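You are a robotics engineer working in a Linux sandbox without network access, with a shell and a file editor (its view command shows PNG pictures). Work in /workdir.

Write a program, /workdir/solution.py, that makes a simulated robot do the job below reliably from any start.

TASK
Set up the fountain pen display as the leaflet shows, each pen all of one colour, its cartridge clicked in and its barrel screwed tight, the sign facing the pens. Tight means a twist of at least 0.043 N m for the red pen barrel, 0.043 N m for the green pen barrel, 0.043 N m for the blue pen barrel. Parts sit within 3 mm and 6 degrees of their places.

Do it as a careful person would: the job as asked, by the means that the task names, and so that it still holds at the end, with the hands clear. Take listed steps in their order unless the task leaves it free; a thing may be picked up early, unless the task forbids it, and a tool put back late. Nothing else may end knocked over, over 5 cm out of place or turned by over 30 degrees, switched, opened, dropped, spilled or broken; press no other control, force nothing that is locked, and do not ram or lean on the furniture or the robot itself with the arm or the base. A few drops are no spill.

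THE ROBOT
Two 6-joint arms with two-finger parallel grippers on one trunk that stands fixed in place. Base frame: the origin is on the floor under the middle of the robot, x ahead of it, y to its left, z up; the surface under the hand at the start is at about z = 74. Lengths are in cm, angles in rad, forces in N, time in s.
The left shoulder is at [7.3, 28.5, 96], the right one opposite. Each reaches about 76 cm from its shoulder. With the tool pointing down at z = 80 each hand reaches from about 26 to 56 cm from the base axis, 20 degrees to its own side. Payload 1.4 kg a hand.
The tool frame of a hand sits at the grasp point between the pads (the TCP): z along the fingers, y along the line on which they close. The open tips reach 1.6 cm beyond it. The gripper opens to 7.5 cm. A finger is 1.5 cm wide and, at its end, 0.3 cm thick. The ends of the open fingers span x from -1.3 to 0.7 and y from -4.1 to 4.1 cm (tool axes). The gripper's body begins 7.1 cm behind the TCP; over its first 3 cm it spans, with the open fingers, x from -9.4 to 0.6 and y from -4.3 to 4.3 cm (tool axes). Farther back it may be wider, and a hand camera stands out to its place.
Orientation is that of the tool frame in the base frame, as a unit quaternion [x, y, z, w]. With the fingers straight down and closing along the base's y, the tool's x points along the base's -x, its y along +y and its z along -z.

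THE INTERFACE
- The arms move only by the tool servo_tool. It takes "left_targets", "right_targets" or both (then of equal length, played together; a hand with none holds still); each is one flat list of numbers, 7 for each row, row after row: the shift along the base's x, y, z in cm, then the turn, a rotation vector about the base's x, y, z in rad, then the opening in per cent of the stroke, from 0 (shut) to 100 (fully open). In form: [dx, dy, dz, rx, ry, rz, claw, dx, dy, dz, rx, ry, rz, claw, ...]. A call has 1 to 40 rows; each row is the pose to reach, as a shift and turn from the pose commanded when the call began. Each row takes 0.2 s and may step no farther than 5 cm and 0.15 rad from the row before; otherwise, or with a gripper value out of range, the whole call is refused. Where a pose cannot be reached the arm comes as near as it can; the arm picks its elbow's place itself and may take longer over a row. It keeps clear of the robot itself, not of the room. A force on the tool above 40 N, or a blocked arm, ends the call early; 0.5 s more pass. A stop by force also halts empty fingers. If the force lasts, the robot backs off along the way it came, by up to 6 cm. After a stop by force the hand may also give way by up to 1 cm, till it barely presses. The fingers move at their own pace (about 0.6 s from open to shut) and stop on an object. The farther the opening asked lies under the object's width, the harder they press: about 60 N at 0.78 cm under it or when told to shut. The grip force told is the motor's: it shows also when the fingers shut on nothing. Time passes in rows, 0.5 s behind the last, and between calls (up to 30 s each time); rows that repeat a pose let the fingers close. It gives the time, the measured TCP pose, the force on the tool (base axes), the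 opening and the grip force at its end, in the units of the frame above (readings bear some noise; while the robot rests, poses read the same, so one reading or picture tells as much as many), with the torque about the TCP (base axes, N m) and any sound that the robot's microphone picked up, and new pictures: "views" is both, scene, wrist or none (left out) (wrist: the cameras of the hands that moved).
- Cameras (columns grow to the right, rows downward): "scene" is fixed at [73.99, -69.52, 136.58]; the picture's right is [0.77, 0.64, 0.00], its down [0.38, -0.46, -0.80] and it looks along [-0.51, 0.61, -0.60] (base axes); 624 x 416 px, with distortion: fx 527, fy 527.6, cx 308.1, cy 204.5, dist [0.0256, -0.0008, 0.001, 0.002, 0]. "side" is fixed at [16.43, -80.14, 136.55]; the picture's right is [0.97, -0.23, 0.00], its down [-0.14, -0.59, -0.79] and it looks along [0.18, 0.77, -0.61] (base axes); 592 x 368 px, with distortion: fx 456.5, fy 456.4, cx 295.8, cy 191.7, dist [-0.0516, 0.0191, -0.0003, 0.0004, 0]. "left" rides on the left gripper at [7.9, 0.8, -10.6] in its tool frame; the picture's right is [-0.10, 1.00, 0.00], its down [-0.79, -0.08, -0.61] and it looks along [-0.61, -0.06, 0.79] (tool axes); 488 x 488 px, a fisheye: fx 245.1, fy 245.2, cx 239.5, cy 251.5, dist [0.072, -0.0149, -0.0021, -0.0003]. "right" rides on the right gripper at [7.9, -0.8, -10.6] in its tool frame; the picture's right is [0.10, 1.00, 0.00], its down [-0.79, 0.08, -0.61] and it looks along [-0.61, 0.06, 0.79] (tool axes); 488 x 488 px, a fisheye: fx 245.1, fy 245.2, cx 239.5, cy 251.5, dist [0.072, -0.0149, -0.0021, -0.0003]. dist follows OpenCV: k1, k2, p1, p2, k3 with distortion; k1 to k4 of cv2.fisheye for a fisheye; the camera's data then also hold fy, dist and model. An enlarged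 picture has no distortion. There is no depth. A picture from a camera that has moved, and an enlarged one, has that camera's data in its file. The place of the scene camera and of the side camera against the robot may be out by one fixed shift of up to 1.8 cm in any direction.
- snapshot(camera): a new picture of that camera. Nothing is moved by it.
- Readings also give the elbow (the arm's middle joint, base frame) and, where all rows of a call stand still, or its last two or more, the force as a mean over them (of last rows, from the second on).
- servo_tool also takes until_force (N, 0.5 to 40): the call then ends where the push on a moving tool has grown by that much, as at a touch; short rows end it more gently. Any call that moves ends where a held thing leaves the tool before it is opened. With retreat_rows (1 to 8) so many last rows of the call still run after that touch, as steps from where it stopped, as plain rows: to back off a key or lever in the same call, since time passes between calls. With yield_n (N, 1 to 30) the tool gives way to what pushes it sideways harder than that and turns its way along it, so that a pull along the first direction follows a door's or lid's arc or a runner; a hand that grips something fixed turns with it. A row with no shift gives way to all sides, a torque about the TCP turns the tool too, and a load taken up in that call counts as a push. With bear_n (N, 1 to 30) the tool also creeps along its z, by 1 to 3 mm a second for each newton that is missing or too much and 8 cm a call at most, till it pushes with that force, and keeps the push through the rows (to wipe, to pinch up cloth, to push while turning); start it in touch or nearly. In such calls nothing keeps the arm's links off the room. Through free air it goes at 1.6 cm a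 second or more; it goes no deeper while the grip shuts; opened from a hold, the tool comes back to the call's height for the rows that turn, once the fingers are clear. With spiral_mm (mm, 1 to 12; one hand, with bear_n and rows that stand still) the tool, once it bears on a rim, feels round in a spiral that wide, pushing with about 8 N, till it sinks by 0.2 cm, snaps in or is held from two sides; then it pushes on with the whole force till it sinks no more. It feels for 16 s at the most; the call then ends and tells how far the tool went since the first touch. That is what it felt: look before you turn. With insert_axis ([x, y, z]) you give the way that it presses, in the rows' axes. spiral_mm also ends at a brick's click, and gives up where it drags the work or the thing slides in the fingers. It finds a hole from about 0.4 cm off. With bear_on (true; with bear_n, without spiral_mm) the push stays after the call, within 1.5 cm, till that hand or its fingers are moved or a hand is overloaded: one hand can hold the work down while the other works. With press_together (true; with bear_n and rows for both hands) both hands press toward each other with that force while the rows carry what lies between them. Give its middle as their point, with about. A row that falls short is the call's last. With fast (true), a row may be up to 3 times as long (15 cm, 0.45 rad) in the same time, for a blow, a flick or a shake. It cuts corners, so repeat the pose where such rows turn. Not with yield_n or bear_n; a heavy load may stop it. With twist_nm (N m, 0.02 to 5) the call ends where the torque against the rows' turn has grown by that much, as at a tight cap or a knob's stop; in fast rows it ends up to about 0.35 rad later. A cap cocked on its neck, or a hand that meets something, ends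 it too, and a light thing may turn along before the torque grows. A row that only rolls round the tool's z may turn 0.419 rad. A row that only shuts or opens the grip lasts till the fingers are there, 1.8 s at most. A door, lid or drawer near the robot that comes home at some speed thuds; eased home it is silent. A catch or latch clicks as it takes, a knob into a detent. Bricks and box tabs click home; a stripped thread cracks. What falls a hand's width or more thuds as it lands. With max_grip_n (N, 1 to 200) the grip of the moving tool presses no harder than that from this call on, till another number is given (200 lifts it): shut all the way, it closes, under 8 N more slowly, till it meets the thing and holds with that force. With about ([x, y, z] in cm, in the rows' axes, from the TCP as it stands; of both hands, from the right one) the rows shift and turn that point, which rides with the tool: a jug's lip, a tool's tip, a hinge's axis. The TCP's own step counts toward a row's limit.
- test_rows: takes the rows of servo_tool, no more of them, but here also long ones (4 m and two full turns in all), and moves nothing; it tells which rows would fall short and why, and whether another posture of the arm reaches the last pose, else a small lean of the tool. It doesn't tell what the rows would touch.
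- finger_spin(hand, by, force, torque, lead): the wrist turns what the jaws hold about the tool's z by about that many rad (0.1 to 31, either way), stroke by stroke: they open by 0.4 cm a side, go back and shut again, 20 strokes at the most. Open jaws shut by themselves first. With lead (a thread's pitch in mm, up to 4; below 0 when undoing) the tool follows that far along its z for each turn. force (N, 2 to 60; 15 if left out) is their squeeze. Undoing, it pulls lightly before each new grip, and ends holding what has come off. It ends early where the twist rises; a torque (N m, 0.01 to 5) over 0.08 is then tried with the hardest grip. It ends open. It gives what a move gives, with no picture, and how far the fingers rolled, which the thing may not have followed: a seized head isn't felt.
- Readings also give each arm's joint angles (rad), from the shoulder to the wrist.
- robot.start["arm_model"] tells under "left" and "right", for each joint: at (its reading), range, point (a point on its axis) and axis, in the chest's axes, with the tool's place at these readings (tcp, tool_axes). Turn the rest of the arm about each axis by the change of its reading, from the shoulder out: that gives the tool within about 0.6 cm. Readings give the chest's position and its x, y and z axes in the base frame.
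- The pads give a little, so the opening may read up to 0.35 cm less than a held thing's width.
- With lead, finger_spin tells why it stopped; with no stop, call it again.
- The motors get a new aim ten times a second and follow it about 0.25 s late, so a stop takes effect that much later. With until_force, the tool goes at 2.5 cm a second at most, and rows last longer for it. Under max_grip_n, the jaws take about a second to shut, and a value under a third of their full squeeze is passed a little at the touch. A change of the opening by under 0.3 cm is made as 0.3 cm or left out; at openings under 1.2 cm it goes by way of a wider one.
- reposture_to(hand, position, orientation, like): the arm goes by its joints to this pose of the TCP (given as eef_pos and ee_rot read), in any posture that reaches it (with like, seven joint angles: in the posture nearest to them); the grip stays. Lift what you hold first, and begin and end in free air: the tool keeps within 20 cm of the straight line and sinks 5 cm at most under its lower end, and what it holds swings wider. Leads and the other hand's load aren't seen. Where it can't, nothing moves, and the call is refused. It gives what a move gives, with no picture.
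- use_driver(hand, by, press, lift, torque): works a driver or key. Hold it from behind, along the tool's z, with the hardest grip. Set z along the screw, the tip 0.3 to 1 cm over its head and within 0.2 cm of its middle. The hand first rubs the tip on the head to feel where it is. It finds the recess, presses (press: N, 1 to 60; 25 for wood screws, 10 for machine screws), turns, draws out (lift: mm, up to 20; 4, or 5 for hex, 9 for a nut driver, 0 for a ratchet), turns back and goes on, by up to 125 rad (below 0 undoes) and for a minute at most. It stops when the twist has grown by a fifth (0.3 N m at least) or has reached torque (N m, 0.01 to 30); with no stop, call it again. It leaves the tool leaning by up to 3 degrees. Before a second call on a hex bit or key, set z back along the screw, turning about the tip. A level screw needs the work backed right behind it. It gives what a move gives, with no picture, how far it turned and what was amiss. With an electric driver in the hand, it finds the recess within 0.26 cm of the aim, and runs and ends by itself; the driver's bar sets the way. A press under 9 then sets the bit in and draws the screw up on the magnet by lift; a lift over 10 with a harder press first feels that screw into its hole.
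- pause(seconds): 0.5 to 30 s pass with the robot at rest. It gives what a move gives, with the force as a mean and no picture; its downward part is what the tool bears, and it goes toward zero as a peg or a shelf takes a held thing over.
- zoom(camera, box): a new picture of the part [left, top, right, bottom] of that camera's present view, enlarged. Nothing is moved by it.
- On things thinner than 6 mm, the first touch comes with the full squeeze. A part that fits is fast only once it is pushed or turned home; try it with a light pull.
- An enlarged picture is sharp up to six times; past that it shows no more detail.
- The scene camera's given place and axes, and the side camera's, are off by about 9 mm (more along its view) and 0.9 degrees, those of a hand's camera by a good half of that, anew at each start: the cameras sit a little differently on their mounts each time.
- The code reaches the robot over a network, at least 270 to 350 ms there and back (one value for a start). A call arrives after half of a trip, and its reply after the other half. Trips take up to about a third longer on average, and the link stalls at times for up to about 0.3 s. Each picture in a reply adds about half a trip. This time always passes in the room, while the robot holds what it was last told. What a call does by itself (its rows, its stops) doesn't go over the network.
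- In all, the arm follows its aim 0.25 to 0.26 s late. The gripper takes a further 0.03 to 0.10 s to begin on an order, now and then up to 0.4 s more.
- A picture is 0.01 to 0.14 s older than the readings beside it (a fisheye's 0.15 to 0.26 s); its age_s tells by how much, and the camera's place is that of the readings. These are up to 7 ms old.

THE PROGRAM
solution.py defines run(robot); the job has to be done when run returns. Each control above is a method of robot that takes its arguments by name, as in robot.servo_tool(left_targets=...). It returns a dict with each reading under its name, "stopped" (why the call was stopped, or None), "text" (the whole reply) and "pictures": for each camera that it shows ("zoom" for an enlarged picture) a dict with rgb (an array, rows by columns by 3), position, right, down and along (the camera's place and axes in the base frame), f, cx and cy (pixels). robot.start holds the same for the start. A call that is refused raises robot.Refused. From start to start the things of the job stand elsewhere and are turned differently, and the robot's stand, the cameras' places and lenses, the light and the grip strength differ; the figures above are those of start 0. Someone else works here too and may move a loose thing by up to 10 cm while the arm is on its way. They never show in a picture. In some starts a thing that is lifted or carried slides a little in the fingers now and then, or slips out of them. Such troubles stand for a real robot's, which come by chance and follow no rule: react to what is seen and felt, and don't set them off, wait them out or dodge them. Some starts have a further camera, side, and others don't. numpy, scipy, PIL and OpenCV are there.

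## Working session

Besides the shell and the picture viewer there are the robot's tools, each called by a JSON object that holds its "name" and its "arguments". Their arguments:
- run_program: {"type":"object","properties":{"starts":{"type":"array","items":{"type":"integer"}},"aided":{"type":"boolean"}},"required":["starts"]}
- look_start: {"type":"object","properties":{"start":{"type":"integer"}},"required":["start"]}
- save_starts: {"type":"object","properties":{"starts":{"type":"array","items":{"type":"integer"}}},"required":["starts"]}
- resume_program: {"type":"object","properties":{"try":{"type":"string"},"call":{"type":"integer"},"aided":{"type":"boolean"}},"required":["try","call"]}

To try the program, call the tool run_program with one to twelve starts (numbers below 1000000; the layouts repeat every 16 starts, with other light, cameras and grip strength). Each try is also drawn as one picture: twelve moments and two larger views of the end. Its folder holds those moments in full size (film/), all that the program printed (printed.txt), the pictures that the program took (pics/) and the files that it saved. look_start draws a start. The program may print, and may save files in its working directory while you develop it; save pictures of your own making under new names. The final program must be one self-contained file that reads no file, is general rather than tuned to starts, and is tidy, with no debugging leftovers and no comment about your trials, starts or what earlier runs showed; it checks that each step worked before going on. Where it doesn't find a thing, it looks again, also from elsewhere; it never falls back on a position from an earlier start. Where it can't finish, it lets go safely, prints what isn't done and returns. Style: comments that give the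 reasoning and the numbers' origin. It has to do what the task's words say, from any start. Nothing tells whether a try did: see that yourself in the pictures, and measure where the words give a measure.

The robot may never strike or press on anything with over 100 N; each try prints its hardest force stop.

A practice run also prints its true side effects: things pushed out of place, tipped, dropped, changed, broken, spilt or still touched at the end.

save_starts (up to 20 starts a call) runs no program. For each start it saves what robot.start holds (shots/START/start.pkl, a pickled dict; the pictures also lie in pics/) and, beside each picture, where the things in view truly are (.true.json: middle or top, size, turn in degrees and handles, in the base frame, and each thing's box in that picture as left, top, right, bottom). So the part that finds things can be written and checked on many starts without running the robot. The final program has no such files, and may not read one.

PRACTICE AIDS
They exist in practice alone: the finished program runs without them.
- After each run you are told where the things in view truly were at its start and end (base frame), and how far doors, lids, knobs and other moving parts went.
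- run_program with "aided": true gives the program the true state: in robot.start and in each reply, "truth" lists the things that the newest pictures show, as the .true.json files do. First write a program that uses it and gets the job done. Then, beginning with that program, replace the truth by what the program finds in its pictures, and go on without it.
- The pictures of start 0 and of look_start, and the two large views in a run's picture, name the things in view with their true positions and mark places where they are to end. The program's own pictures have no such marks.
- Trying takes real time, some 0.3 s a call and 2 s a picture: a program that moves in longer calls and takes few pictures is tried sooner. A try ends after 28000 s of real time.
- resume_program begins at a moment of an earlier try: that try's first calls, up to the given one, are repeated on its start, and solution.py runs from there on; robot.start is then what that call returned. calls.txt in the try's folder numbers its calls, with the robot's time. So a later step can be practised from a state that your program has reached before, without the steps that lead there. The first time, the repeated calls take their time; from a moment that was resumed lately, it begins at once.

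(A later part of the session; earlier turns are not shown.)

```bash
cd /workdir; mkdir -p dev; python3 -c "
import pickle, numpy as np, cv2, json
print(cv2.__version__, np.__version__)
import scipy; print(scipy.__version__)
for cam in ['scene','side','left','right']:
    ims=[]
    for s in range(16):
        d=pickle.load(open(f'shots/{s}/start.pkl','rb'))
        p=d['pictures'].get(cam)
        if p is None: 
            ims.append(np.zeros((368,592,3),np.uint8)); continue
        if cam=='scene': print(s,{k:(v['rgb'].shape, v['f'], v['position']) for k,v in d['pictures'].items()}, d['left_eef_pos'], d['right_eef_pos'])
        ims.append(p['rgb'])
    h=max(i.shape[0] for i in ims); w=max(i.shape[1] for i in ims)
    for part in range(2):
        M=np.zeros((h*3,w*3,3),np.uint8)
        for k,i in enumerate(ims[part*8:part*8+8]):
            M[k//3*h:k//3*h+i.shape[0],k%3*w:k%3*w+i.shape[1]]=i
        cv2.imwrite(f'dev/m_{cam}{part}.png',M[...,::-1])
for s in range(16):
    T={}
    for cam in ['scene','side','left','right']:
        try: 
            for t in json.load(open(f'shots/{s}/pics/000_{cam}.true.json'))['things']: T[t['name']]=t
        except Exception as e: pass
    print('---',s)
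    for k,t in sorted(T.items()): print('  ',k,t['centre'],t['size'],t['yaw'],t['tilt'],t['foot_top_z'], {a:b for a,b in t.items() if a not in ('name','centre','size','yaw','tilt','foot_top_z','box')} or '')
"
```

```text
4.12.0 2.3.5
1.16.1
0 {'scene': ((416, 624, 3), 527.0, array([ 73.99, -69.52, 136.58])), 'right': ((488, 488, 3), 245.1, array([ 23.62, -24.48, 107.8 ])), 'left': ((488, 488, 3), 245.1, array([ 19.21,   2.81, 110.34])), 'side': ((368, 592, 3), 456.5, array([ 16.43, -80.14, 136.55]))} [27.37, 1.89, 99.89] [31.68, -23.53, 97.21]
1 {'scene': ((416, 624, 3), 416.7, array([ 52.13,  58.71, 160.67])), 'right': ((488, 488, 3), 245.1, array([ 15.2 , -50.66, 107.86])), 'left': ((488, 488, 3), 245.1, array([ 20.91,  43.02, 109.71])), 'side': ((368, 592, 3), 481.8, array([ -9.08,  65.93, 186.44]))} [29.1, 42.37, 99.22] [23.12, -49.93, 97.11]
2 {'scene': ((416, 624, 3), 558.6, array([110.27,  13.65, 167.16])), 'right': ((488, 488, 3), 245.1, array([ 21.03, -43.49, 107.84])), 'left': ((488, 488, 3), 245.1, array([ 23.66,  24.05, 107.61])), 'side': ((368, 592, 3), 481.8, array([  6.79, -45.59, 167.26]))} [31.7, 23.27, 97.12] [28.84, -42.81, 97.08]
3 {'scene': ((416, 624, 3), 452.9, array([ 56.21, -63.41, 163.99])), 'right': ((488, 488, 3), 245.1, array([ 13.73, -51.61, 107.71])), 'left': ((488, 488, 3), 245.1, array([ 19.19,   5.16, 107.69])), 'side': ((368, 592, 3), 481.8, array([  2.08,  49.59, 193.87]))} [27.15, 4.25, 97.29] [21.73, -51.07, 96.99]
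4 {'scene': ((416, 624, 3), 555.5, array([ 80.68, -52.88, 159.62])), 'right': ((488, 488, 3), 245.1, array([ 16.07, -49.33, 111.66])), 'left': ((488, 488, 3), 245.1, array([ 18.92,   6.27, 107.81])), 'side': ((368, 592, 3), 442.1, array([ 15.9 ,   0.29, 177.13]))} [26.9, 5.41, 97.36] [24.02, -48.81, 100.97]
5 {'scene': ((416, 624, 3), 549.4, array([ 67.66, -76.39, 143.21])), 'right': ((488, 488, 3), 245.1, array([ 14.59, -51.03, 110.74])), 'left': ((488, 488, 3), 245.1, array([ 24.28,  10.13, 107.7 ])), 'side': ((368, 592, 3), 481.8, array([  3.13,  92.9 , 158.01]))} [32.18, 9.38, 97.22] [22.55, -50.43, 100.06]
6 {'scene': ((416, 624, 3), 501.7, array([ 79.27, -73.45, 137.32])), 'right': ((488, 488, 3), 245.1, array([ 25.68, -21.26, 107.88])), 'left': ((488, 488, 3), 245.1, array([ 21.4 ,  42.44, 107.43])), 'side': ((368, 592, 3), 481.8, array([   7.75, -104.82,  154.52]))} [29.33, 41.74, 96.86] [33.7, -20.38, 97.2]
7 {'scene': ((416, 624, 3), 495.0, array([ 98.15,  24.78, 160.47])), 'right': ((488, 488, 3), 245.1, array([ 16.43, -48.8 , 113.35])), 'left': ((488, 488, 3), 245.1, array([ 23.88,  10.89, 107.66])), 'side': ((368, 592, 3), 455.5, array([ 29.64, -83.02, 137.32]))} [31.87, 10.31, 97.19] [24.34, -48.19, 102.7]
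8 {'scene': ((416, 624, 3), 462.5, array([ 43.17,  68.9 , 150.96])), 'right': ((488, 488, 3), 245.1, array([ 26.7 , -19.91, 107.83])), 'left': ((488, 488, 3), 245.1, array([ 20.39,  43.45, 107.43])), 'side': ((368, 592, 3), 377.6, array([ 91.56,  25.7 , 160.36]))} [28.48, 42.86, 96.88] [34.66, -19.09, 97.22]
9 {'scene': ((416, 624, 3), 558.6, array([ 53.55, -85.03, 190.92])), 'right': ((488, 488, 3), 245.1, array([ 13.07, -52.47, 107.91])), 'left': ((488, 488, 3), 245.1, array([ 19.09,   3.78, 107.73])), 'side': ((368, 592, 3), 481.8, array([-18.95,  74.84, 222.41]))} [27.18, 3.02, 97.26] [20.84, -51.81, 97.13]
10 {'scene': ((416, 624, 3), 506.0, array([ 60.93, -62.44, 157.16])), 'right': ((488, 488, 3), 245.1, array([ 19.17, -45.63, 110.87])), 'left': ((488, 488, 3), 245.1, array([ 21.96,  15.58, 107.73])), 'side': ((368, 592, 3), 405.5, array([ 26.18,  77.21, 140.73]))} [30.05, 14.5, 97.26] [27.25, -44.95, 100.2]
11 {'scene': ((416, 624, 3), 558.6, array([ 19.89, -66.12, 160.57])), 'right': ((488, 488, 3), 245.1, array([ 13.19, -51.84, 107.73])), 'left': ((488, 488, 3), 245.1, array([ 18.54,   6.98, 110.66])), 'side': ((368, 592, 3), 394.8, array([ 83.91, -52.67, 162.45]))} [26.73, 6.17, 100.23] [21.1, -51.09, 97.01]
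12 {'scene': ((416, 624, 3), 519.1, array([  4.9 , -69.24, 194.31])), 'right': ((488, 488, 3), 245.1, array([ 14.98, -50.65, 107.89])), 'left': ((488, 488, 3), 245.1, array([ 20.84,  42.78, 110.08])), 'side': ((368, 592, 3), 377.1, array([ 81.31, -52.64, 163.56]))} [28.8, 42.05, 99.48] [22.86, -49.88, 97.13]
13 {'scene': ((416, 624, 3), 558.6, array([ 47.07,  91.73, 164.83])), 'right': ((488, 488, 3), 245.1, array([ 15.79, -50.01, 107.85])), 'left': ((488, 488, 3), 245.1, array([ 23.55,  12.08, 107.65])), 'side': ((368, 592, 3), 429.8, array([ 22.45,   5.65, 178.79]))} [31.48, 11.45, 97.17] [23.63, -49.39, 97.07]
14 {'scene': ((416, 624, 3), 420.3, array([ 92.39,  17.91, 162.41])), 'right': ((488, 488, 3), 245.1, array([ 23.25, -31.65, 107.83])), 'left': ((488, 488, 3), 245.1, array([ 19.08,   2.05, 110.64])), 'side': ((368, 592, 3), 481.8, array([-33.01, -92.98, 210.31]))} [27.12, 1.14, 100.1] [31.21, -30.67, 97.16]
15 {'scene': ((416, 624, 3), 499.1, array([ 90.5 ,  14.71, 162.61])), 'right': ((488, 488, 3), 245.1, array([ 15.01, -50.44, 107.86])), 'left': ((488, 488, 3), 245.1, array([ 18.42,   7.81, 107.75])), 'side': ((368, 592, 3), 481.8, array([-34.06,  64.7 , 221.26]))} [26.25, 7.02, 97.24] [22.82, -49.81, 97.12]
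--- 0
   barrel holder [32.7, -35.1, 75.8] [17.0, 12.0, 3.6] -88.0 0 [74.0, 77.6] 
   blue ink cartridge [29.7, -35.2, 76.9] [0.7, 0.7, 3.8] -88.0 0 [75.0, 78.8] 
   blue nib unit [50.8, 26.6, 74.7] [1.6, 1.6, 5.8] -18.0 89 [73.9, 75.6] 
   blue pen barrel [35.9, -40.2, 80.2] [1.6, 1.6, 8.4] -88.0 0 [76.0, 84.4] 
   fountain pen leaflet [68.9, -10.6, 87.3] [42.0, 19.3, 26.5] -87.0 0 [74.0, 100.5] 
   green ink cartridge [29.6, -30.0, 76.9] [0.7, 0.7, 3.8] -88.0 0 [75.0, 78.8] 
   green nib unit [21.9, -2.6, 74.7] [1.6, 1.6, 5.8] -111.0 89 [73.9, 75.6] 
   green pen barrel [35.6, -29.8, 80.2] [1.6, 1.6, 8.4] -88.0 0 [76.0, 84.4] 
   header sign [43.5, 25.0, 80.6] [14.0, 0.4, 7.5] -101.0 3 [76.8, 84.3] 
   nib holder [39.9, 25.7, 75.9] [17.0, 12.0, 3.8] -101.0 0 [74.0, 77.8] 
   red ink cartridge [29.9, -40.4, 76.9] [0.7, 0.7, 3.8] -88.0 0 [75.0, 78.8] 
   red nib unit [27.9, 26.2, 74.7] [1.6, 1.6, 5.8] 131.0 89 [73.9, 75.6] 
   red pen barrel [35.7, -35.0, 80.2] [1.6, 1.6, 8.4] -88.0 0 [76.0, 84.4] 
   square ink bottle [30.3, -7.1, 76.8] [4.0, 4.0, 5.6] -156.0 0 [74.0, 79.6] 
   wooden pen stand [44.3, -6.9, 76.0] [25.0, 10.0, 4.0] 69.0 0 [74.0, 78.0] 
--- 1
   barrel holder [47.3, -28.9, 75.8] [17.0, 12.0, 3.6] -119.0 0 [74.0, 77.6] 
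   blue ink cartridge [44.7, -27.5, 76.9] [0.7, 0.7, 3.8] -119.0 0 [75.0, 78.8] 
   blue nib unit [63.5, 15.2, 74.7] [1.6, 1.6, 5.8] -118.0 89 [73.9, 75.6] 
   blue pen barrel [47.4, -34.9, 80.2] [1.6, 1.6, 8.4] -119.0 0 [76.0, 84.4] 
   green ink cartridge [47.2, -22.9, 76.9] [0.7, 0.7, 3.8] -119.0 0 [75.0, 78.8] 
   green nib unit [41.9, 18.3, 74.7] [1.6, 1.6, 5.8] -32.0 89 [73.9, 75.6] 
   green pen barrel [52.4, -25.8, 80.2] [1.6, 1.6, 8.4] -119.0 0 [76.0, 84.4] 
   header sign [55.9, 19.5, 80.6] [14.0, 0.4, 7.5] -86.0 3 [76.8, 84.3] 
   nib holder [52.3, 19.3, 75.9] [17.0, 12.0, 3.8] -86.0 0 [74.0, 77.8] 
   red ink cartridge [42.2, -32.0, 76.9] [0.7, 0.7, 3.8] -119.0 0 [75.0, 78.8] 
   red nib unit [51.0, 33.9, 74.7] [1.6, 1.6, 5.8] -141.0 89 [73.9, 75.6] 
   red pen barrel [49.9, -30.4, 80.2] [1.6, 1.6, 8.4] -119.0 0 [76.0, 84.4] 
   square ink bottle [64.3, -37.7, 76.8] [4.0, 4.0, 5.6] -3.0 0 [74.0, 79.6] 
   wooden pen stand [48.4, -2.3, 76.0] [25.0, 10.0, 4.0] -171.0 0 [74.0, 78.0] 
--- 2
   barrel holder [45.7, -14.3, 75.8] [17.0, 12.0, 3.6] -101.0 0 [74.0, 77.6] 
   blue ink cartridge [42.7, -13.7, 76.9] [0.7, 0.7, 3.8] -101.0 0 [75.0, 78.8] 
   blue nib unit [41.8, 48.8, 74.7] [1.6, 1.6, 5.8] 130.0 89 [73.9, 75.6] 
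   blue pen barrel [47.7, -20.0, 80.2] [1.6, 1.6, 8.4] -101.0 0 [76.0, 84.4] 
   green ink cartridge [43.7, -8.6, 76.9] [0.7, 0.7, 3.8] -101.0 0 [75.0, 78.8] 
   green nib unit [55.5, 46.2, 74.7] [1.6, 1.6, 5.8] 168.0 89 [73.9, 75.6] 
   green pen barrel [49.6, -9.7, 80.2] [1.6, 1.6, 8.4] -101.0 0 [76.0, 84.4] 
   header sign [52.4, 40.4, 80.6] [14.0, 0.4, 7.5] -85.0 3 [76.8, 84.3] 
   nib holder [48.7, 40.0, 75.9] [17.0, 12.0, 3.8] -85.0 0 [74.0, 77.8] 
   red ink cartridge [41.8, -18.8, 76.9] [0.7, 0.7, 3.8] -101.0 0 [75.0, 78.8] 
   red nib unit [39.8, 36.9, 74.7] [1.6, 1.6, 5.8] -75.0 89 [73.9, 75.6] 
   red pen barrel [48.6, -14.8, 80.2] [1.6, 1.6, 8.4] -101.0 0 [76.0, 84.4] 
   square ink bottle [59.9, -16.3, 76.8] [4.0, 4.0, 5.6] 174.0 0 [74.0, 79.6] 
   wooden pen stand [58.4, 11.3, 76.0] [25.0, 10.0, 4.0] 96.0 0 [74.0, 78.0] 
--- 3
   barrel holder [51.2, -36.0, 75.8] [17.0, 12.0, 3.6] -109.0 0 [74.0, 77.6] 
   blue ink cartridge [48.4, -35.0, 76.9] [0.7, 0.7, 3.8] -109.0 0 [75.0, 78.8] 
   blue nib unit [45.5, 20.1, 74.7] [1.6, 1.6, 5.8] -29.0 89 [73.9, 75.6] 
   blue pen barrel [52.3, -41.8, 80.2] [1.6, 1.6, 8.4] -109.0 0 [76.0, 84.4] 
   green ink cartridge [50.1, -30.1, 76.9] [0.7, 0.7, 3.8] -109.0 0 [75.0, 78.8] 
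   green nib unit [38.4, -9.4, 74.7] [1.6, 1.6, 5.8] 2.0 89 [73.9, 75.6] 
   green pen barrel [55.7, -32.0, 80.2] [1.6, 1.6, 8.4] -109.0 0 [76.0, 84.4] 
   header sign [37.8, 25.3, 80.6] [14.0, 0.4, 7.5] -61.0 3 [76.8, 84.3] 
   nib holder [34.6, 23.5, 75.9] [17.0, 12.0, 3.8] -61.0 0 [74.0, 77.8] 
   red ink cartridge [46.7, -39.9, 76.9] [0.7, 0.7, 3.8] -109.0 0 [75.0, 78.8] 
   red nib unit [54.2, 4.8, 74.7] [1.6, 1.6, 5.8] 160.0 89 [73.9, 75.6] 
   red pen barrel [54.0, -36.9, 80.2] [1.6, 1.6, 8.4] -109.0 0 [76.0, 84.4] 
   square ink bottle [31.3, -22.6, 76.8] [4.0, 4.0, 5.6] -129.0 0 [74.0, 79.6] 
   wooden pen stand [46.5, -5.0, 76.0] [25.0, 10.0, 4.0] -90.0 0 [74.0, 78.0] 
--- 4
   barrel holder [45.0, -26.4, 75.8] [17.0, 12.0, 3.6] -97.0 0 [74.0, 77.6] 
   blue ink cartridge [42.1, -26.0, 76.9] [0.7, 0.7, 3.8] -97.0 0 [75.0, 78.8] 
   blue nib unit [59.0, 22.6, 74.7] [1.6, 1.6, 5.8] 149.0 87 [73.5, 75.9] 
   blue pen barrel [47.4, -32.0, 80.2] [1.6, 1.6, 8.4] -97.0 0 [76.0, 84.4] 
   green ink cartridge [42.7, -20.9, 76.9] [0.7, 0.7, 3.8] -97.0 0 [75.0, 78.8] 
   green nib unit [40.2, -1.4, 74.7] [1.6, 1.6, 5.8] 71.0 89 [73.9, 75.6] 
   green pen barrel [48.7, -21.6, 80.2] [1.6, 1.6, 8.4] -97.0 0 [76.0, 84.4] 
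   header sign [45.4, 27.5, 80.6] [14.0, 0.4, 7.5] -93.0 3 [76.8, 84.3] 
   nib holder [41.7, 27.7, 75.9] [17.0, 12.0, 3.8] -93.0 0 [74.0, 77.8] 
   red ink cartridge [41.4, -31.2, 76.9] [0.7, 0.7, 3.8] -97.0 0 [75.0, 78.8] 
   red nib unit [46.0, 15.9, 74.7] [1.6, 1.6, 5.8] 162.0 89 [73.9, 75.6] 
   red pen barrel [48.0, -26.8, 80.2] [1.6, 1.6, 8.4] -97.0 0 [76.0, 84.4] 
   square ink bottle [59.1, -20.0, 76.8] [4.0, 4.0, 5.6] -41.0 0 [74.0, 79.6] 
   wooden pen stand [53.5, -2.1, 76.0] [25.0, 10.0, 4.0] 103.0 0 [74.0, 78.0] 
--- 5
   barrel holder [46.7, -31.0, 75.8] [17.0, 12.0, 3.6] -98.0 0 [74.0, 77.6] 
   blue ink cartridge [43.7, -30.6, 76.9] [0.7, 0.7, 3.8] -98.0 0 [75.0, 78.8] 
   blue nib unit [38.1, 12.9, 74.7] [1.6, 1.6, 5.8] 129.0 89 [73.9, 75.6] 
   blue pen barrel [48.9, -36.6, 80.2] [1.6, 1.6, 8.4] -98.0 0 [76.0, 84.4] 
   green ink cartridge [44.5, -25.4, 76.9] [0.7, 0.7, 3.8] -98.0 0 [75.0, 78.8] 
   green nib unit [32.0, 27.4, 74.7] [1.6, 1.6, 5.8] -146.0 89 [73.9, 75.6] 
   green pen barrel [50.4, -26.3, 80.2] [1.6, 1.6, 8.4] -98.0 0 [76.0, 84.4] 
   header sign [48.5, 30.0, 80.6] [14.0, 0.4, 7.5] -85.0 3 [76.8, 84.3] 
   nib holder [44.8, 29.6, 75.9] [17.0, 12.0, 3.8] -85.0 0 [74.0, 77.8] 
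   red ink cartridge [43.0, -35.7, 76.9] [0.7, 0.7, 3.8] -98.0 0 [75.0, 78.8] 
   red nib unit [44.5, 19.3, 74.7] [1.6, 1.6, 5.8] 95.0 87 [73.5, 75.9] 
   red pen barrel [49.7, -31.5, 80.2] [1.6, 1.6, 8.4] -98.0 0 [76.0, 84.4] 
   square ink bottle [31.1, -20.7, 76.8] [4.0, 4.0, 5.6] 110.0 0 [74.0, 79.6] 
   wooden pen stand [50.9, -1.2, 76.0] [25.0, 10.0, 4.0] -99.0 0 [74.0, 78.0] 
--- 6
   barrel holder [46.9, -33.2, 75.8] [17.0, 12.0, 3.6] -100.0 0 [74.0, 77.6] 
   blue ink cartridge [43.9, -32.7, 76.9] [0.7, 0.7, 3.8] -100.0 0 [75.0, 78.8] 
   blue nib unit [54.3, 20.1, 74.7] [1.6, 1.6, 5.8] -165.0 89 [73.9, 75.6] 
   blue pen barrel [49.0, -38.9, 80.2] [1.6, 1.6, 8.4] -100.0 0 [76.0, 84.4] 
   green ink cartridge [44.8, -27.6, 76.9] [0.7, 0.7, 3.8] -100.0 0 [75.0, 78.8] 
   green nib unit [48.0, 33.8, 74.7] [1.6, 1.6, 5.8] 88.0 89 [73.9, 75.6] 
   green pen barrel [50.7, -28.6, 80.2] [1.6, 1.6, 8.4] -100.0 0 [76.0, 84.4] 
   header sign [65.0, 21.9, 80.6] [14.0, 0.4, 7.5] -72.0 3 [76.8, 84.3] 
   nib holder [61.5, 20.8, 75.9] [17.0, 12.0, 3.8] -72.0 0 [74.0, 77.8] 
   red ink cartridge [43.1, -37.9, 76.9] [0.7, 0.7, 3.8] -100.0 0 [75.0, 78.8] 
   red nib unit [44.1, 15.7, 74.7] [1.6, 1.6, 5.8] -155.0 89 [73.9, 75.6] 
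   red pen barrel [49.8, -33.7, 80.2] [1.6, 1.6, 8.4] -100.0 0 [76.0, 84.4] 
   square ink bottle [40.3, -17.0, 76.8] [4.0, 4.0, 5.6] -165.0 0 [74.0, 79.6] 
   wooden pen stand [54.3, -4.4, 76.0] [25.0, 10.0, 4.0] 101.0 0 [74.0, 78.0] 
--- 7
   barrel holder [52.0, -33.2, 75.8] [17.0, 12.0, 3.6] -90.0 0 [74.0, 77.6] 
   blue ink cartridge [49.0, -33.3, 76.9] [0.7, 0.7, 3.8] -90.0 0 [75.0, 78.8] 
   blue nib unit [54.2, 31.9, 74.7] [1.6, 1.6, 5.8] 140.0 89 [73.9, 75.6] 
   blue pen barrel [55.0, -38.4, 80.2] [1.6, 1.6, 8.4] -90.0 0 [76.0, 84.4] 
   green ink cartridge [49.0, -28.1, 76.9] [0.7, 0.7, 3.8] -90.0 0 [75.0, 78.8] 
   green nib unit [49.7, -8.9, 74.7] [1.6, 1.6, 5.8] -176.0 89 [73.9, 75.6] 
   green pen barrel [55.0, -28.0, 80.2] [1.6, 1.6, 8.4] -90.0 0 [76.0, 84.4] 
   header sign [65.3, 24.0, 80.6] [14.0, 0.4, 7.5] -83.0 3 [76.8, 84.3] 
   nib holder [61.7, 23.5, 75.9] [17.0, 12.0, 3.8] -83.0 0 [74.0, 77.8] 
   red ink cartridge [49.0, -38.5, 76.9] [0.7, 0.7, 3.8] -90.0 0 [75.0, 78.8] 
   red nib unit [49.5, 30.7, 74.7] [1.6, 1.6, 5.8] 94.0 89 [73.9, 75.6] 
   red pen barrel [55.0, -33.2, 80.2] [1.6, 1.6, 8.4] -90.0 0 [76.0, 84.4] 
   square ink bottle [42.6, -19.7, 76.8] [4.0, 4.0, 5.6] -27.0 0 [74.0, 79.6] 
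   wooden pen stand [56.1, 2.4, 76.0] [25.0, 10.0, 4.0] -171.0 0 [74.0, 78.0] 
--- 8
   barrel holder [39.6, -24.2, 75.8] [17.0, 12.0, 3.6] -106.0 0 [74.0, 77.6] 
   blue ink cartridge [36.7, -23.3, 76.9] [0.7, 0.7, 3.8] -106.0 0 [75.0, 78.8] 
   blue nib unit [44.3, 11.7, 74.7] [1.6, 1.6, 5.8] 93.0 89 [73.9, 75.6] 
   blue pen barrel [41.0, -30.0, 80.2] [1.6, 1.6, 8.4] -106.0 0 [76.0, 84.4] 
   green ink cartridge [38.2, -18.3, 76.9] [0.7, 0.7, 3.8] -106.0 0 [75.0, 78.8] 
   green nib unit [35.8, 14.6, 74.7] [1.6, 1.6, 5.8] 95.0 89 [73.9, 75.6] 
   green pen barrel [44.0, -20.0, 80.2] [1.6, 1.6, 8.4] -106.0 0 [76.0, 84.4] 
   header sign [50.5, 32.4, 80.6] [14.0, 0.4, 7.5] -61.0 3 [76.8, 84.3] 
   nib holder [47.3, 30.6, 75.9] [17.0, 12.0, 3.8] -61.0 0 [74.0, 77.8] 
   red ink cartridge [35.3, -28.3, 76.9] [0.7, 0.7, 3.8] -106.0 0 [75.0, 78.8] 
   red nib unit [63.5, 25.5, 74.7] [1.6, 1.6, 5.8] 3.0 89 [73.9, 75.6] 
   red pen barrel [42.5, -25.0, 80.2] [1.6, 1.6, 8.4] -106.0 0 [76.0, 84.4] 
   square ink bottle [42.8, -0.5, 76.8] [4.0, 4.0, 5.6] 24.0 0 [74.0, 79.6] 
   wooden pen stand [55.7, -0.2, 76.0] [25.0, 10.0, 4.0] -96.0 0 [74.0, 78.0] 
--- 9
   barrel holder [48.5, -35.0, 75.8] [17.0, 12.0, 3.6] -106.0 0 [74.0, 77.6] 
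   blue ink cartridge [45.6, -34.2, 76.9] [0.7, 0.7, 3.8] -106.0 0 [75.0, 78.8] 
   blue nib unit [35.5, 20.0, 74.7] [1.6, 1.6, 5.8] 8.0 89 [73.9, 75.6] 
   blue pen barrel [50.0, -40.8, 80.2] [1.6, 1.6, 8.4] -106.0 0 [76.0, 84.4] 
   green ink cartridge [47.0, -29.2, 76.9] [0.7, 0.7, 3.8] -106.0 0 [75.0, 78.8] 
   green nib unit [62.3, 27.2, 74.7] [1.6, 1.6, 5.8] 99.0 87 [73.5, 75.9] 
   green pen barrel [52.8, -30.8, 80.2] [1.6, 1.6, 8.4] -106.0 0 [76.0, 84.4] 
   header sign [55.0, 24.3, 80.6] [14.0, 0.4, 7.5] -91.0 3 [76.8, 84.3] 
   nib holder [51.3, 24.4, 75.9] [17.0, 12.0, 3.8] -91.0 0 [74.0, 77.8] 
   red ink cartridge [44.2, -39.2, 76.9] [0.7, 0.7, 3.8] -106.0 0 [75.0, 78.8] 
   red nib unit [26.3, -5.6, 74.7] [1.6, 1.6, 5.8] 48.0 89 [73.9, 75.6] 
   red pen barrel [51.4, -35.8, 80.2] [1.6, 1.6, 8.4] -106.0 0 [76.0, 84.4] 
   square ink bottle [32.1, -25.8, 76.8] [4.0, 4.0, 5.6] -20.0 0 [74.0, 79.6] 
   wooden pen stand [45.4, -8.0, 76.0] [25.0, 10.0, 4.0] -27.0 0 [74.0, 78.0] 
--- 10
   barrel holder [46.3, -17.5, 75.8] [17.0, 12.0, 3.6] -109.0 0 [74.0, 77.6] 
   blue ink cartridge [43.4, -16.5, 76.9] [0.7, 0.7, 3.8] -109.0 0 [75.0, 78.8] 
   blue nib unit [42.5, 20.3, 74.7] [1.6, 1.6, 5.8] -172.0 89 [73.9, 75.6] 
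   blue pen barrel [47.5, -23.4, 80.2] [1.6, 1.6, 8.4] -109.0 0 [76.0, 84.4] 
   green ink cartridge [45.1, -11.6, 76.9] [0.7, 0.7, 3.8] -109.0 0 [75.0, 78.8] 
   green nib unit [37.8, 11.9, 74.7] [1.6, 1.6, 5.8] -105.0 89 [73.9, 75.6] 
   green pen barrel [50.8, -13.5, 80.2] [1.6, 1.6, 8.4] -109.0 0 [76.0, 84.4] 
   header sign [48.5, 40.6, 80.6] [14.0, 0.4, 7.5] -66.0 3 [76.8, 84.3] 
   nib holder [45.2, 39.1, 75.9] [17.0, 12.0, 3.8] -66.0 0 [74.0, 77.8] 
   red ink cartridge [41.8, -21.4, 76.9] [0.7, 0.7, 3.8] -109.0 0 [75.0, 78.8] 
   red nib unit [58.3, 24.0, 74.7] [1.6, 1.6, 5.8] 177.0 89 [73.9, 75.6] 
   red pen barrel [49.1, -18.4, 80.2] [1.6, 1.6, 8.4] -109.0 0 [76.0, 84.4] 
   square ink bottle [68.3, -22.9, 76.8] [4.0, 4.0, 5.6] -130.0 0 [74.0, 79.6] 
   wooden pen stand [50.2, 14.0, 76.0] [25.0, 10.0, 4.0] 92.0 0 [74.0, 78.0] 
--- 11
   barrel holder [53.1, -36.9, 75.8] [17.0, 12.0, 3.6] -111.0 0 [74.0, 77.6] 
   blue ink cartridge [50.3, -35.8, 76.9] [0.7, 0.7, 3.8] -111.0 0 [75.0, 78.8] 
   blue nib unit [41.3, 26.5, 74.7] [1.6, 1.6, 5.8] 172.0 89 [73.9, 75.6] 
   blue pen barrel [54.1, -42.8, 80.2] [1.6, 1.6, 8.4] -111.0 0 [76.0, 84.4] 
   green ink cartridge [52.2, -30.9, 76.9] [0.7, 0.7, 3.8] -111.0 0 [75.0, 78.8] 
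   green nib unit [61.8, 20.2, 74.7] [1.6, 1.6, 5.8] -68.0 89 [73.9, 75.6] 
   green pen barrel [57.8, -33.1, 80.2] [1.6, 1.6, 8.4] -111.0 0 [76.0, 84.4] 
   header sign [54.2, 16.5, 80.6] [14.0, 0.4, 7.5] -90.0 3 [76.8, 84.3] 
   nib holder [50.5, 16.5, 75.9] [17.0, 12.0, 3.8] -90.0 0 [74.0, 77.8] 
   red ink cartridge [48.5, -40.7, 76.9] [0.7, 0.7, 3.8] -111.0 0 [75.0, 78.8] 
   red nib unit [63.2, 4.0, 74.7] [1.6, 1.6, 5.8] -133.0 89 [73.9, 75.6] 
   red pen barrel [55.9, -37.9, 80.2] [1.6, 1.6, 8.4] -111.0 0 [76.0, 84.4] 
   square ink bottle [40.2, -32.1, 76.8] [4.0, 4.0, 5.6] -153.0 0 [74.0, 79.6] 
   wooden pen stand [42.3, -8.8, 76.0] [25.0, 10.0, 4.0] -105.0 0 [74.0, 78.0] 
--- 12
   barrel holder [58.3, -35.1, 75.8] [17.0, 12.0, 3.6] -79.0 0 [74.0, 77.6] 
   blue ink cartridge [55.3, -35.7, 76.9] [0.7, 0.7, 3.8] -79.0 0 [75.0, 78.8] 
   blue nib unit [51.8, 35.3, 74.7] [1.6, 1.6, 5.8] 30.0 89 [73.9, 75.6] 
   blue pen barrel [62.2, -39.7, 80.2] [1.6, 1.6, 8.4] -79.0 0 [76.0, 84.4] 
   green ink cartridge [54.3, -30.6, 76.9] [0.7, 0.7, 3.8] -79.0 0 [75.0, 78.8] 
   green nib unit [52.9, 17.9, 74.7] [1.6, 1.6, 5.8] -3.0 89 [73.6, 75.9] 
   green pen barrel [60.2, -29.5, 80.2] [1.6, 1.6, 8.4] -79.0 0 [76.0, 84.4] 
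   header sign [48.0, 16.4, 80.6] [14.0, 0.4, 7.5] -106.0 3 [76.8, 84.3] 
   nib holder [44.4, 17.4, 75.9] [17.0, 12.0, 3.8] -106.0 0 [74.0, 77.8] 
   red ink cartridge [56.3, -40.8, 76.9] [0.7, 0.7, 3.8] -79.0 0 [75.0, 78.8] 
   red nib unit [64.7, -4.9, 74.7] [1.6, 1.6, 5.8] -121.0 89 [73.9, 75.6] 
   red pen barrel [61.2, -34.6, 80.2] [1.6, 1.6, 8.4] -79.0 0 [76.0, 84.4] 
   square ink bottle [59.0, -13.8, 76.8] [4.0, 4.0, 5.6] -165.0 0 [74.0, 79.6] 
   wooden pen stand [47.3, -7.5, 76.0] [25.0, 10.0, 4.0] -83.0 0 [74.0, 78.0] 
--- 13
   barrel holder [49.2, -29.3, 75.8] [17.0, 12.0, 3.6] -55.0 0 [74.0, 77.6] 
   blue ink cartridge [46.8, -31.1, 76.9] [0.7, 0.7, 3.8] -55.0 0 [75.0, 78.8] 
   blue nib unit [31.7, 27.1, 74.7] [1.6, 1.6, 5.8] 165.0 89 [73.9, 75.6] 
   blue pen barrel [54.7, -31.9, 80.2] [1.6, 1.6, 8.4] -55.0 0 [76.0, 84.4] 
   green ink cartridge [43.8, -26.8, 76.9] [0.7, 0.7, 3.8] -55.0 0 [75.0, 78.8] 
   green nib unit [59.8, 13.3, 74.7] [1.6, 1.6, 5.8] -65.0 89 [73.9, 75.6] 
   green pen barrel [48.7, -23.4, 80.2] [1.6, 1.6, 8.4] -55.0 0 [76.0, 84.4] 
   header sign [44.9, 22.3, 80.6] [14.0, 0.4, 7.5] -69.0 3 [76.8, 84.3] 
   nib holder [41.4, 21.0, 75.9] [17.0, 12.0, 3.8] -69.0 0 [74.0, 77.8] 
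   red ink cartridge [49.8, -35.3, 76.9] [0.7, 0.7, 3.8] -55.0 0 [75.0, 78.8] 
   red nib unit [45.4, 29.7, 74.7] [1.6, 1.6, 5.8] -173.0 89 [73.9, 75.6] 
   red pen barrel [51.7, -27.6, 80.2] [1.6, 1.6, 8.4] -55.0 0 [76.0, 84.4] 
   square ink bottle [40.7, -8.6, 76.8] [4.0, 4.0, 5.6] 96.0 0 [74.0, 79.6] 
   wooden pen stand [57.6, -3.5, 76.0] [25.0, 10.0, 4.0] 93.0 0 [74.0, 78.0] 
--- 14
   barrel holder [51.5, -40.4, 75.8] [17.0, 12.0, 3.6] -99.0 0 [74.0, 77.6] 
   blue ink cartridge [48.5, -40.0, 76.9] [0.7, 0.7, 3.8] -99.0 0 [75.0, 78.8] 
   blue nib unit [64.6, 25.8, 74.7] [1.6, 1.6, 5.8] 24.0 89 [73.9, 75.6] 
   blue pen barrel [53.6, -46.1, 80.2] [1.6, 1.6, 8.4] -99.0 0 [76.0, 84.4] 
   green ink cartridge [49.4, -34.8, 76.9] [0.7, 0.7, 3.8] -99.0 0 [75.0, 78.8] 
   green nib unit [62.1, 30.9, 74.7] [1.6, 1.6, 5.8] -138.0 89 [73.9, 75.6] 
   green pen barrel [55.3, -35.8, 80.2] [1.6, 1.6, 8.4] -99.0 0 [76.0, 84.4] 
   header sign [57.6, 20.6, 80.6] [14.0, 0.4, 7.5] -112.0 3 [76.8, 84.3] 
   nib holder [54.2, 22.0, 75.9] [17.0, 12.0, 3.8] -112.0 0 [74.0, 77.8] 
   red ink cartridge [47.7, -45.1, 76.9] [0.7, 0.7, 3.8] -99.0 0 [75.0, 78.8] 
   red nib unit [41.8, 21.0, 74.7] [1.6, 1.6, 5.8] -169.0 89 [73.9, 75.6] 
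   red pen barrel [54.4, -40.9, 80.2] [1.6, 1.6, 8.4] -99.0 0 [76.0, 84.4] 
   square ink bottle [63.4, -27.0, 76.8] [4.0, 4.0, 5.6] 41.0 0 [74.0, 79.6] 
   wooden pen stand [38.3, -12.2, 76.0] [25.0, 10.0, 4.0] 78.0 0 [74.0, 78.0] 
--- 15
   barrel holder [52.5, -29.1, 75.8] [17.0, 12.0, 3.6] -104.0 0 [74.0, 77.6] 
   blue ink cartridge [49.6, -28.4, 76.9] [0.7, 0.7, 3.8] -104.0 0 [75.0, 78.8] 
   blue nib unit [36.1, 32.4, 74.7] [1.6, 1.6, 5.8] -50.0 89 [73.9, 75.6] 
   blue pen barrel [54.2, -34.9, 80.2] [1.6, 1.6, 8.4] -104.0 0 [76.0, 84.4] 
   green ink cartridge [50.8, -23.3, 76.9] [0.7, 0.7, 3.8] -104.0 0 [75.0, 78.8] 
   green nib unit [42.4, 6.0, 74.7] [1.6, 1.6, 5.8] 134.0 89 [73.9, 75.6] 
   green pen barrel [56.7, -24.8, 80.2] [1.6, 1.6, 8.4] -104.0 0 [76.0, 84.4] 
   header sign [54.4, 20.9, 80.6] [14.0, 0.4, 7.5] -87.0 3 [76.8, 84.3] 
   nib holder [50.7, 20.7, 75.9] [17.0, 12.0, 3.8] -87.0 0 [74.0, 77.8] 
   red ink cartridge [48.4, -33.4, 76.9] [0.7, 0.7, 3.8] -104.0 0 [75.0, 78.8] 
   red nib unit [39.8, 32.5, 74.7] [1.6, 1.6, 5.8] -63.0 89 [73.9, 75.6] 
   red pen barrel [55.4, -29.8, 80.2] [1.6, 1.6, 8.4] -104.0 0 [76.0, 84.4] 
   square ink bottle [31.2, -38.1, 76.8] [4.0, 4.0, 5.6] 146.0 0 [74.0, 79.6] 
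   wooden pen stand [42.6, -8.6, 76.0] [25.0, 10.0, 4.0] 173.0 0 [74.0, 78.0] 
```

View /workdir/dev/m_scene0.png

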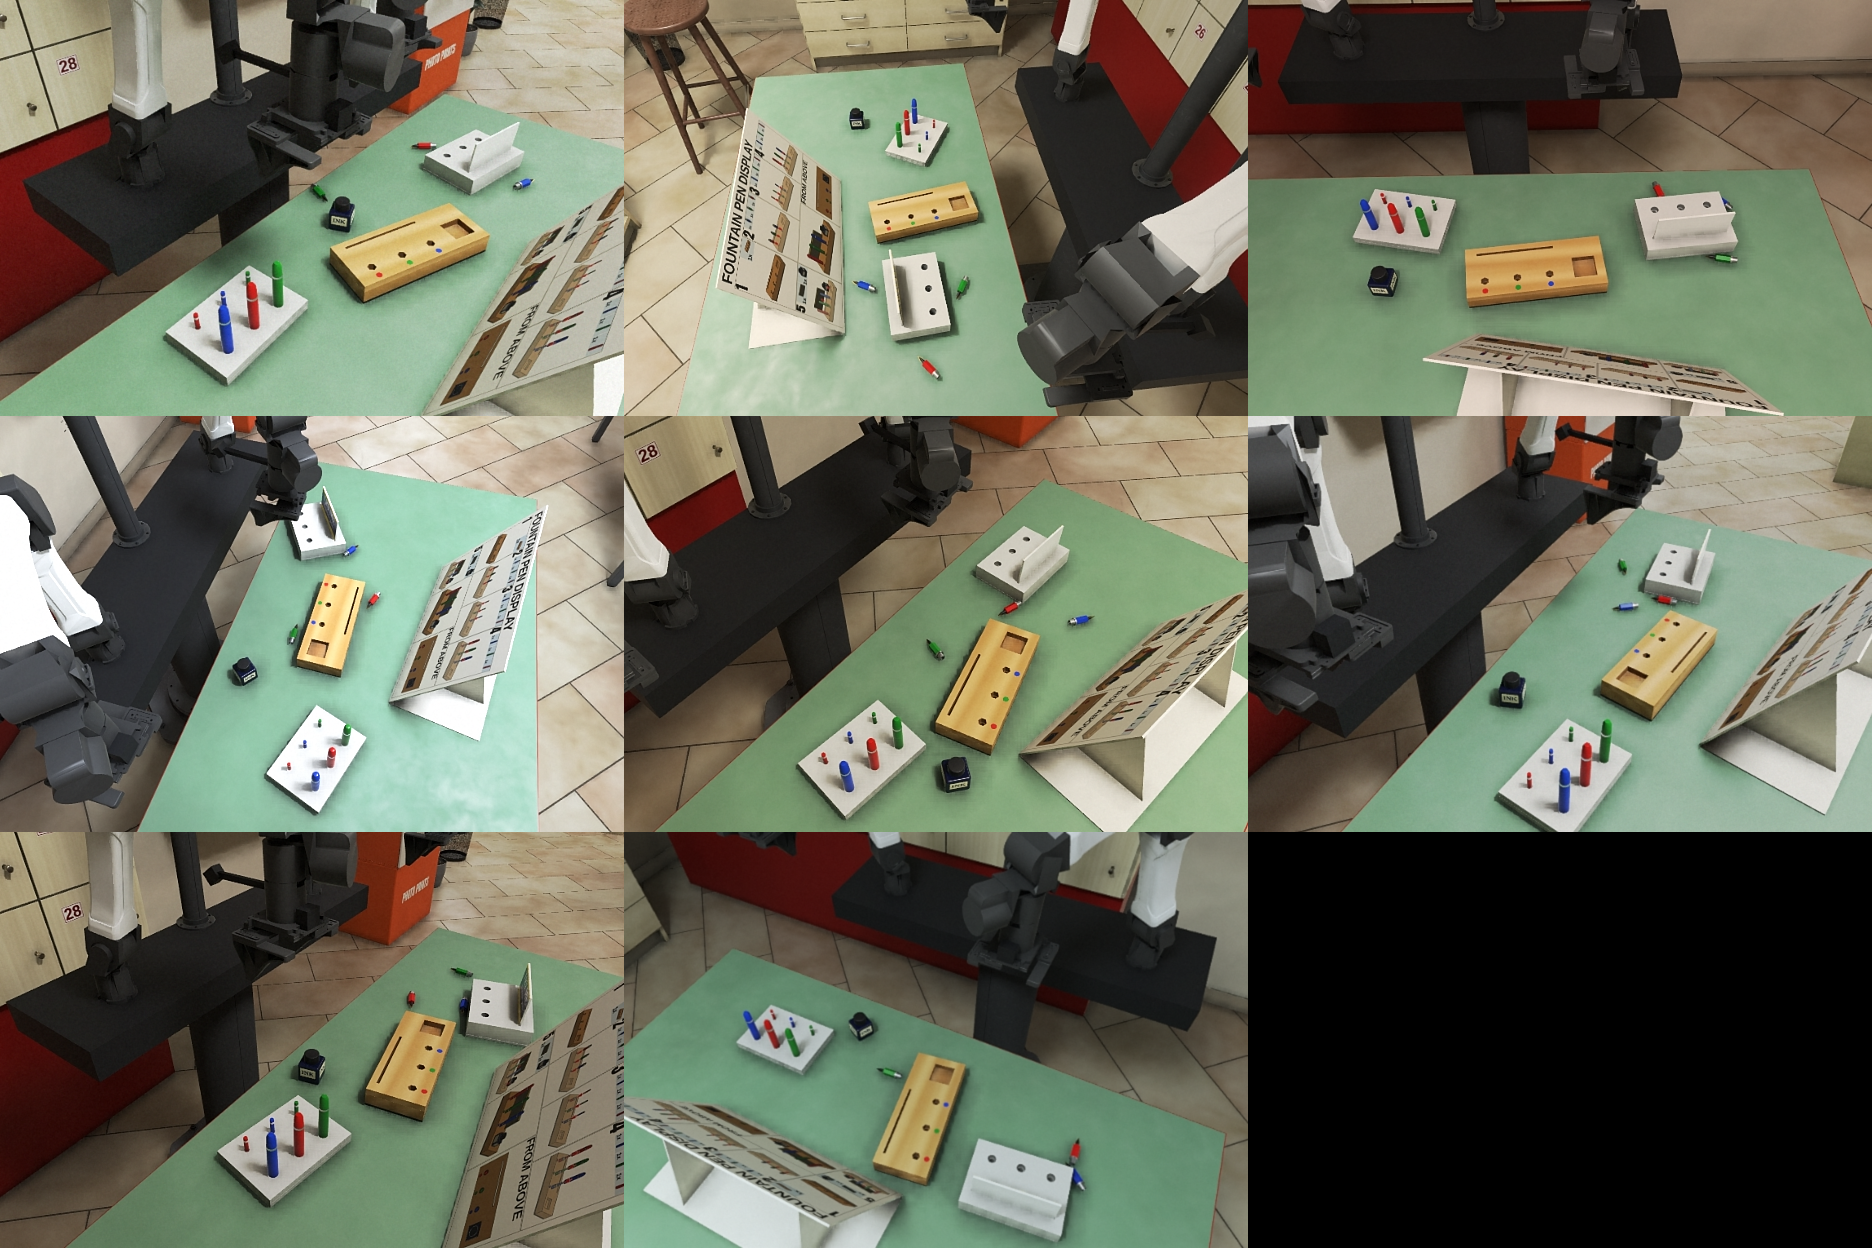

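View /workdir/dev/m_scene1.png

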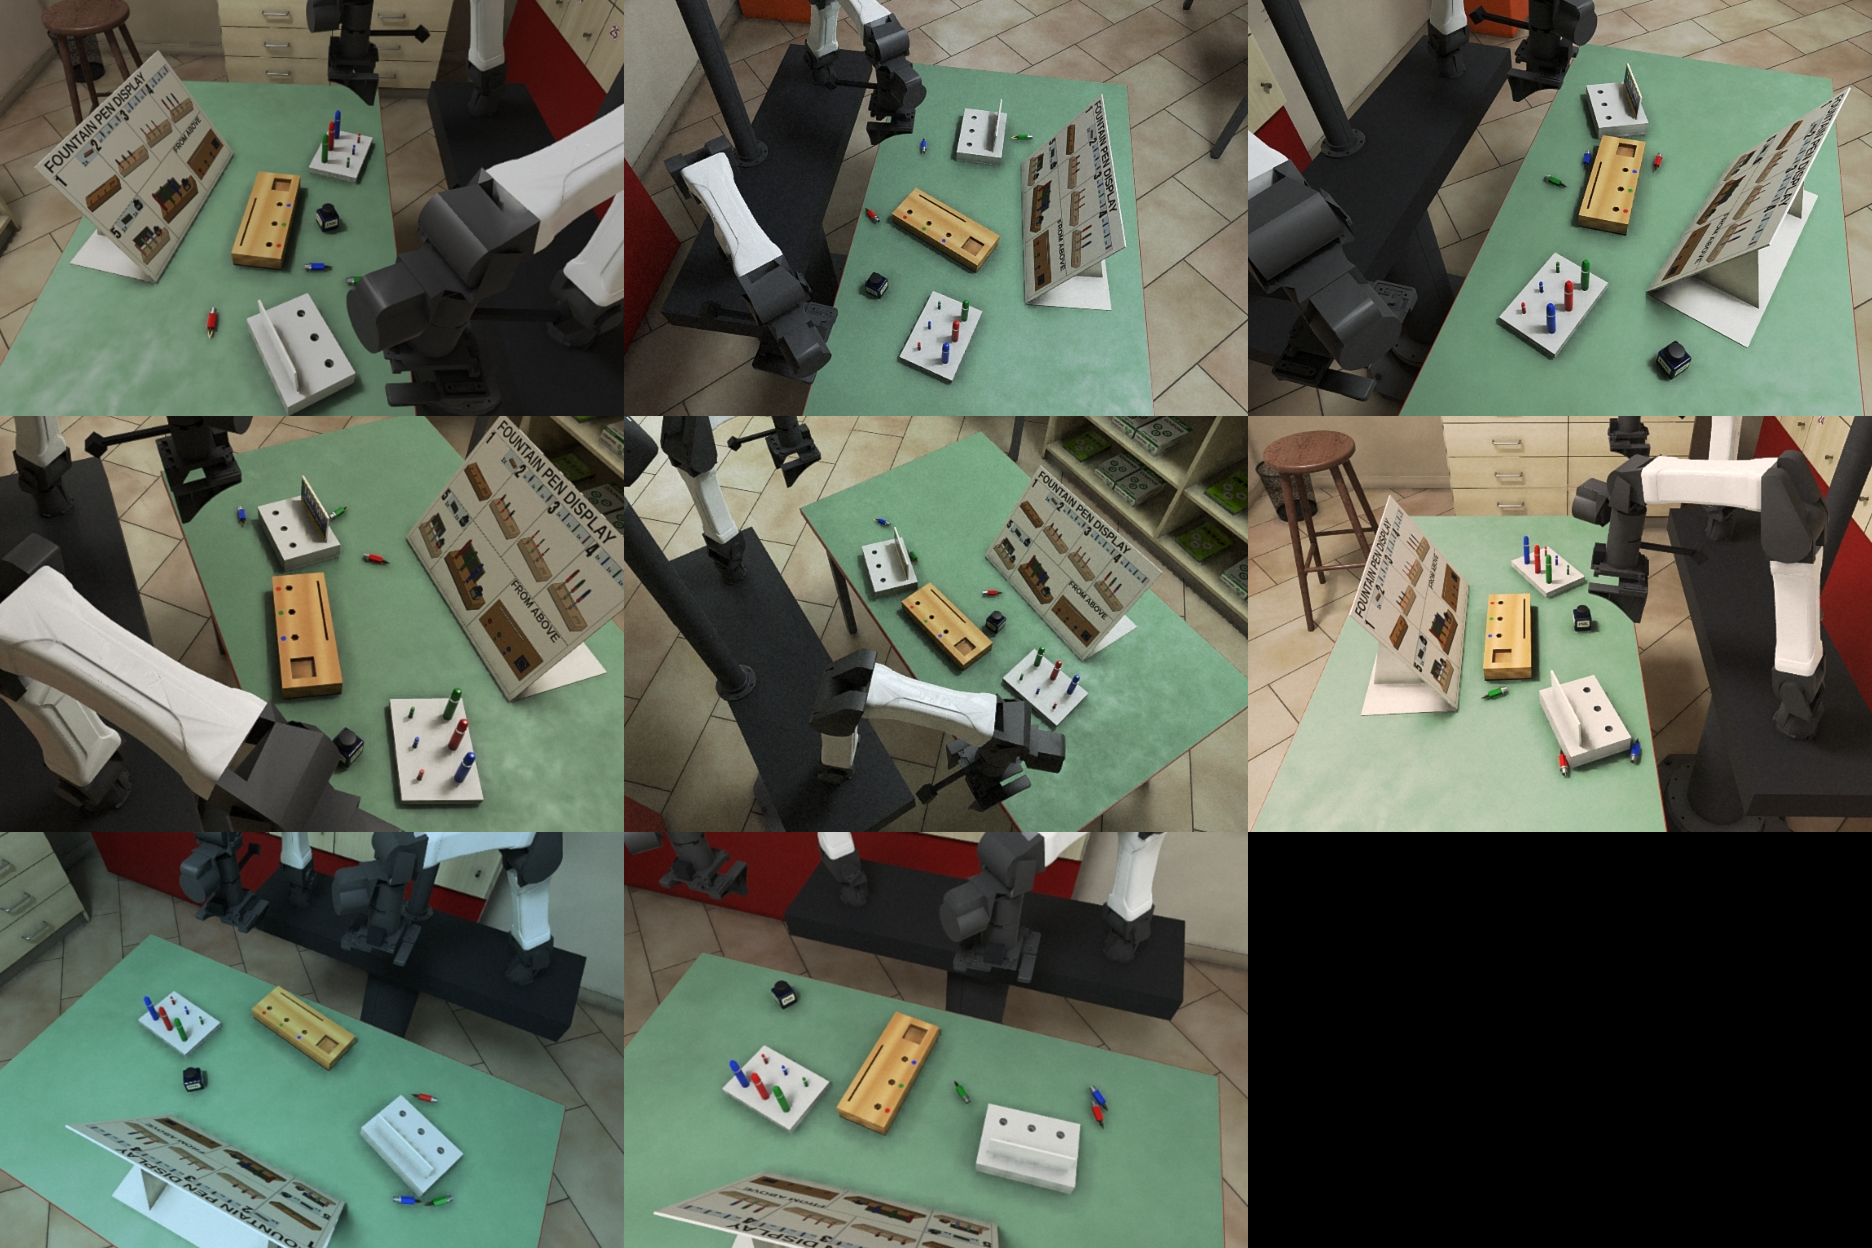

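```bash
cd /workdir; ls
```

```text
dev
pics
shots
start0
```

```bash
cd /workdir; cat > solution.py <<'EOF'
def run(robot):
    for cam,box in [('scene',[400,0,624,290]),('scene',[440,0,560,130]),('scene',[500,60,624,200]),('scene',[400,60,520,200]),('scene',[460,150,600,290]),
        ('scene',[260,150,360,290]),('scene',[380,260,490,390]),('scene',[230,60,400,160]),('scene',[350,125,400,160])]:
        r=robot.zoom(camera=cam,box=box)
        p=r['pictures']['zoom']
        print(p['rgb'].shape,{k:v for k,v in p.items() if k!='rgb'}, r['text'])
EOF
```

```text
(no output)
```

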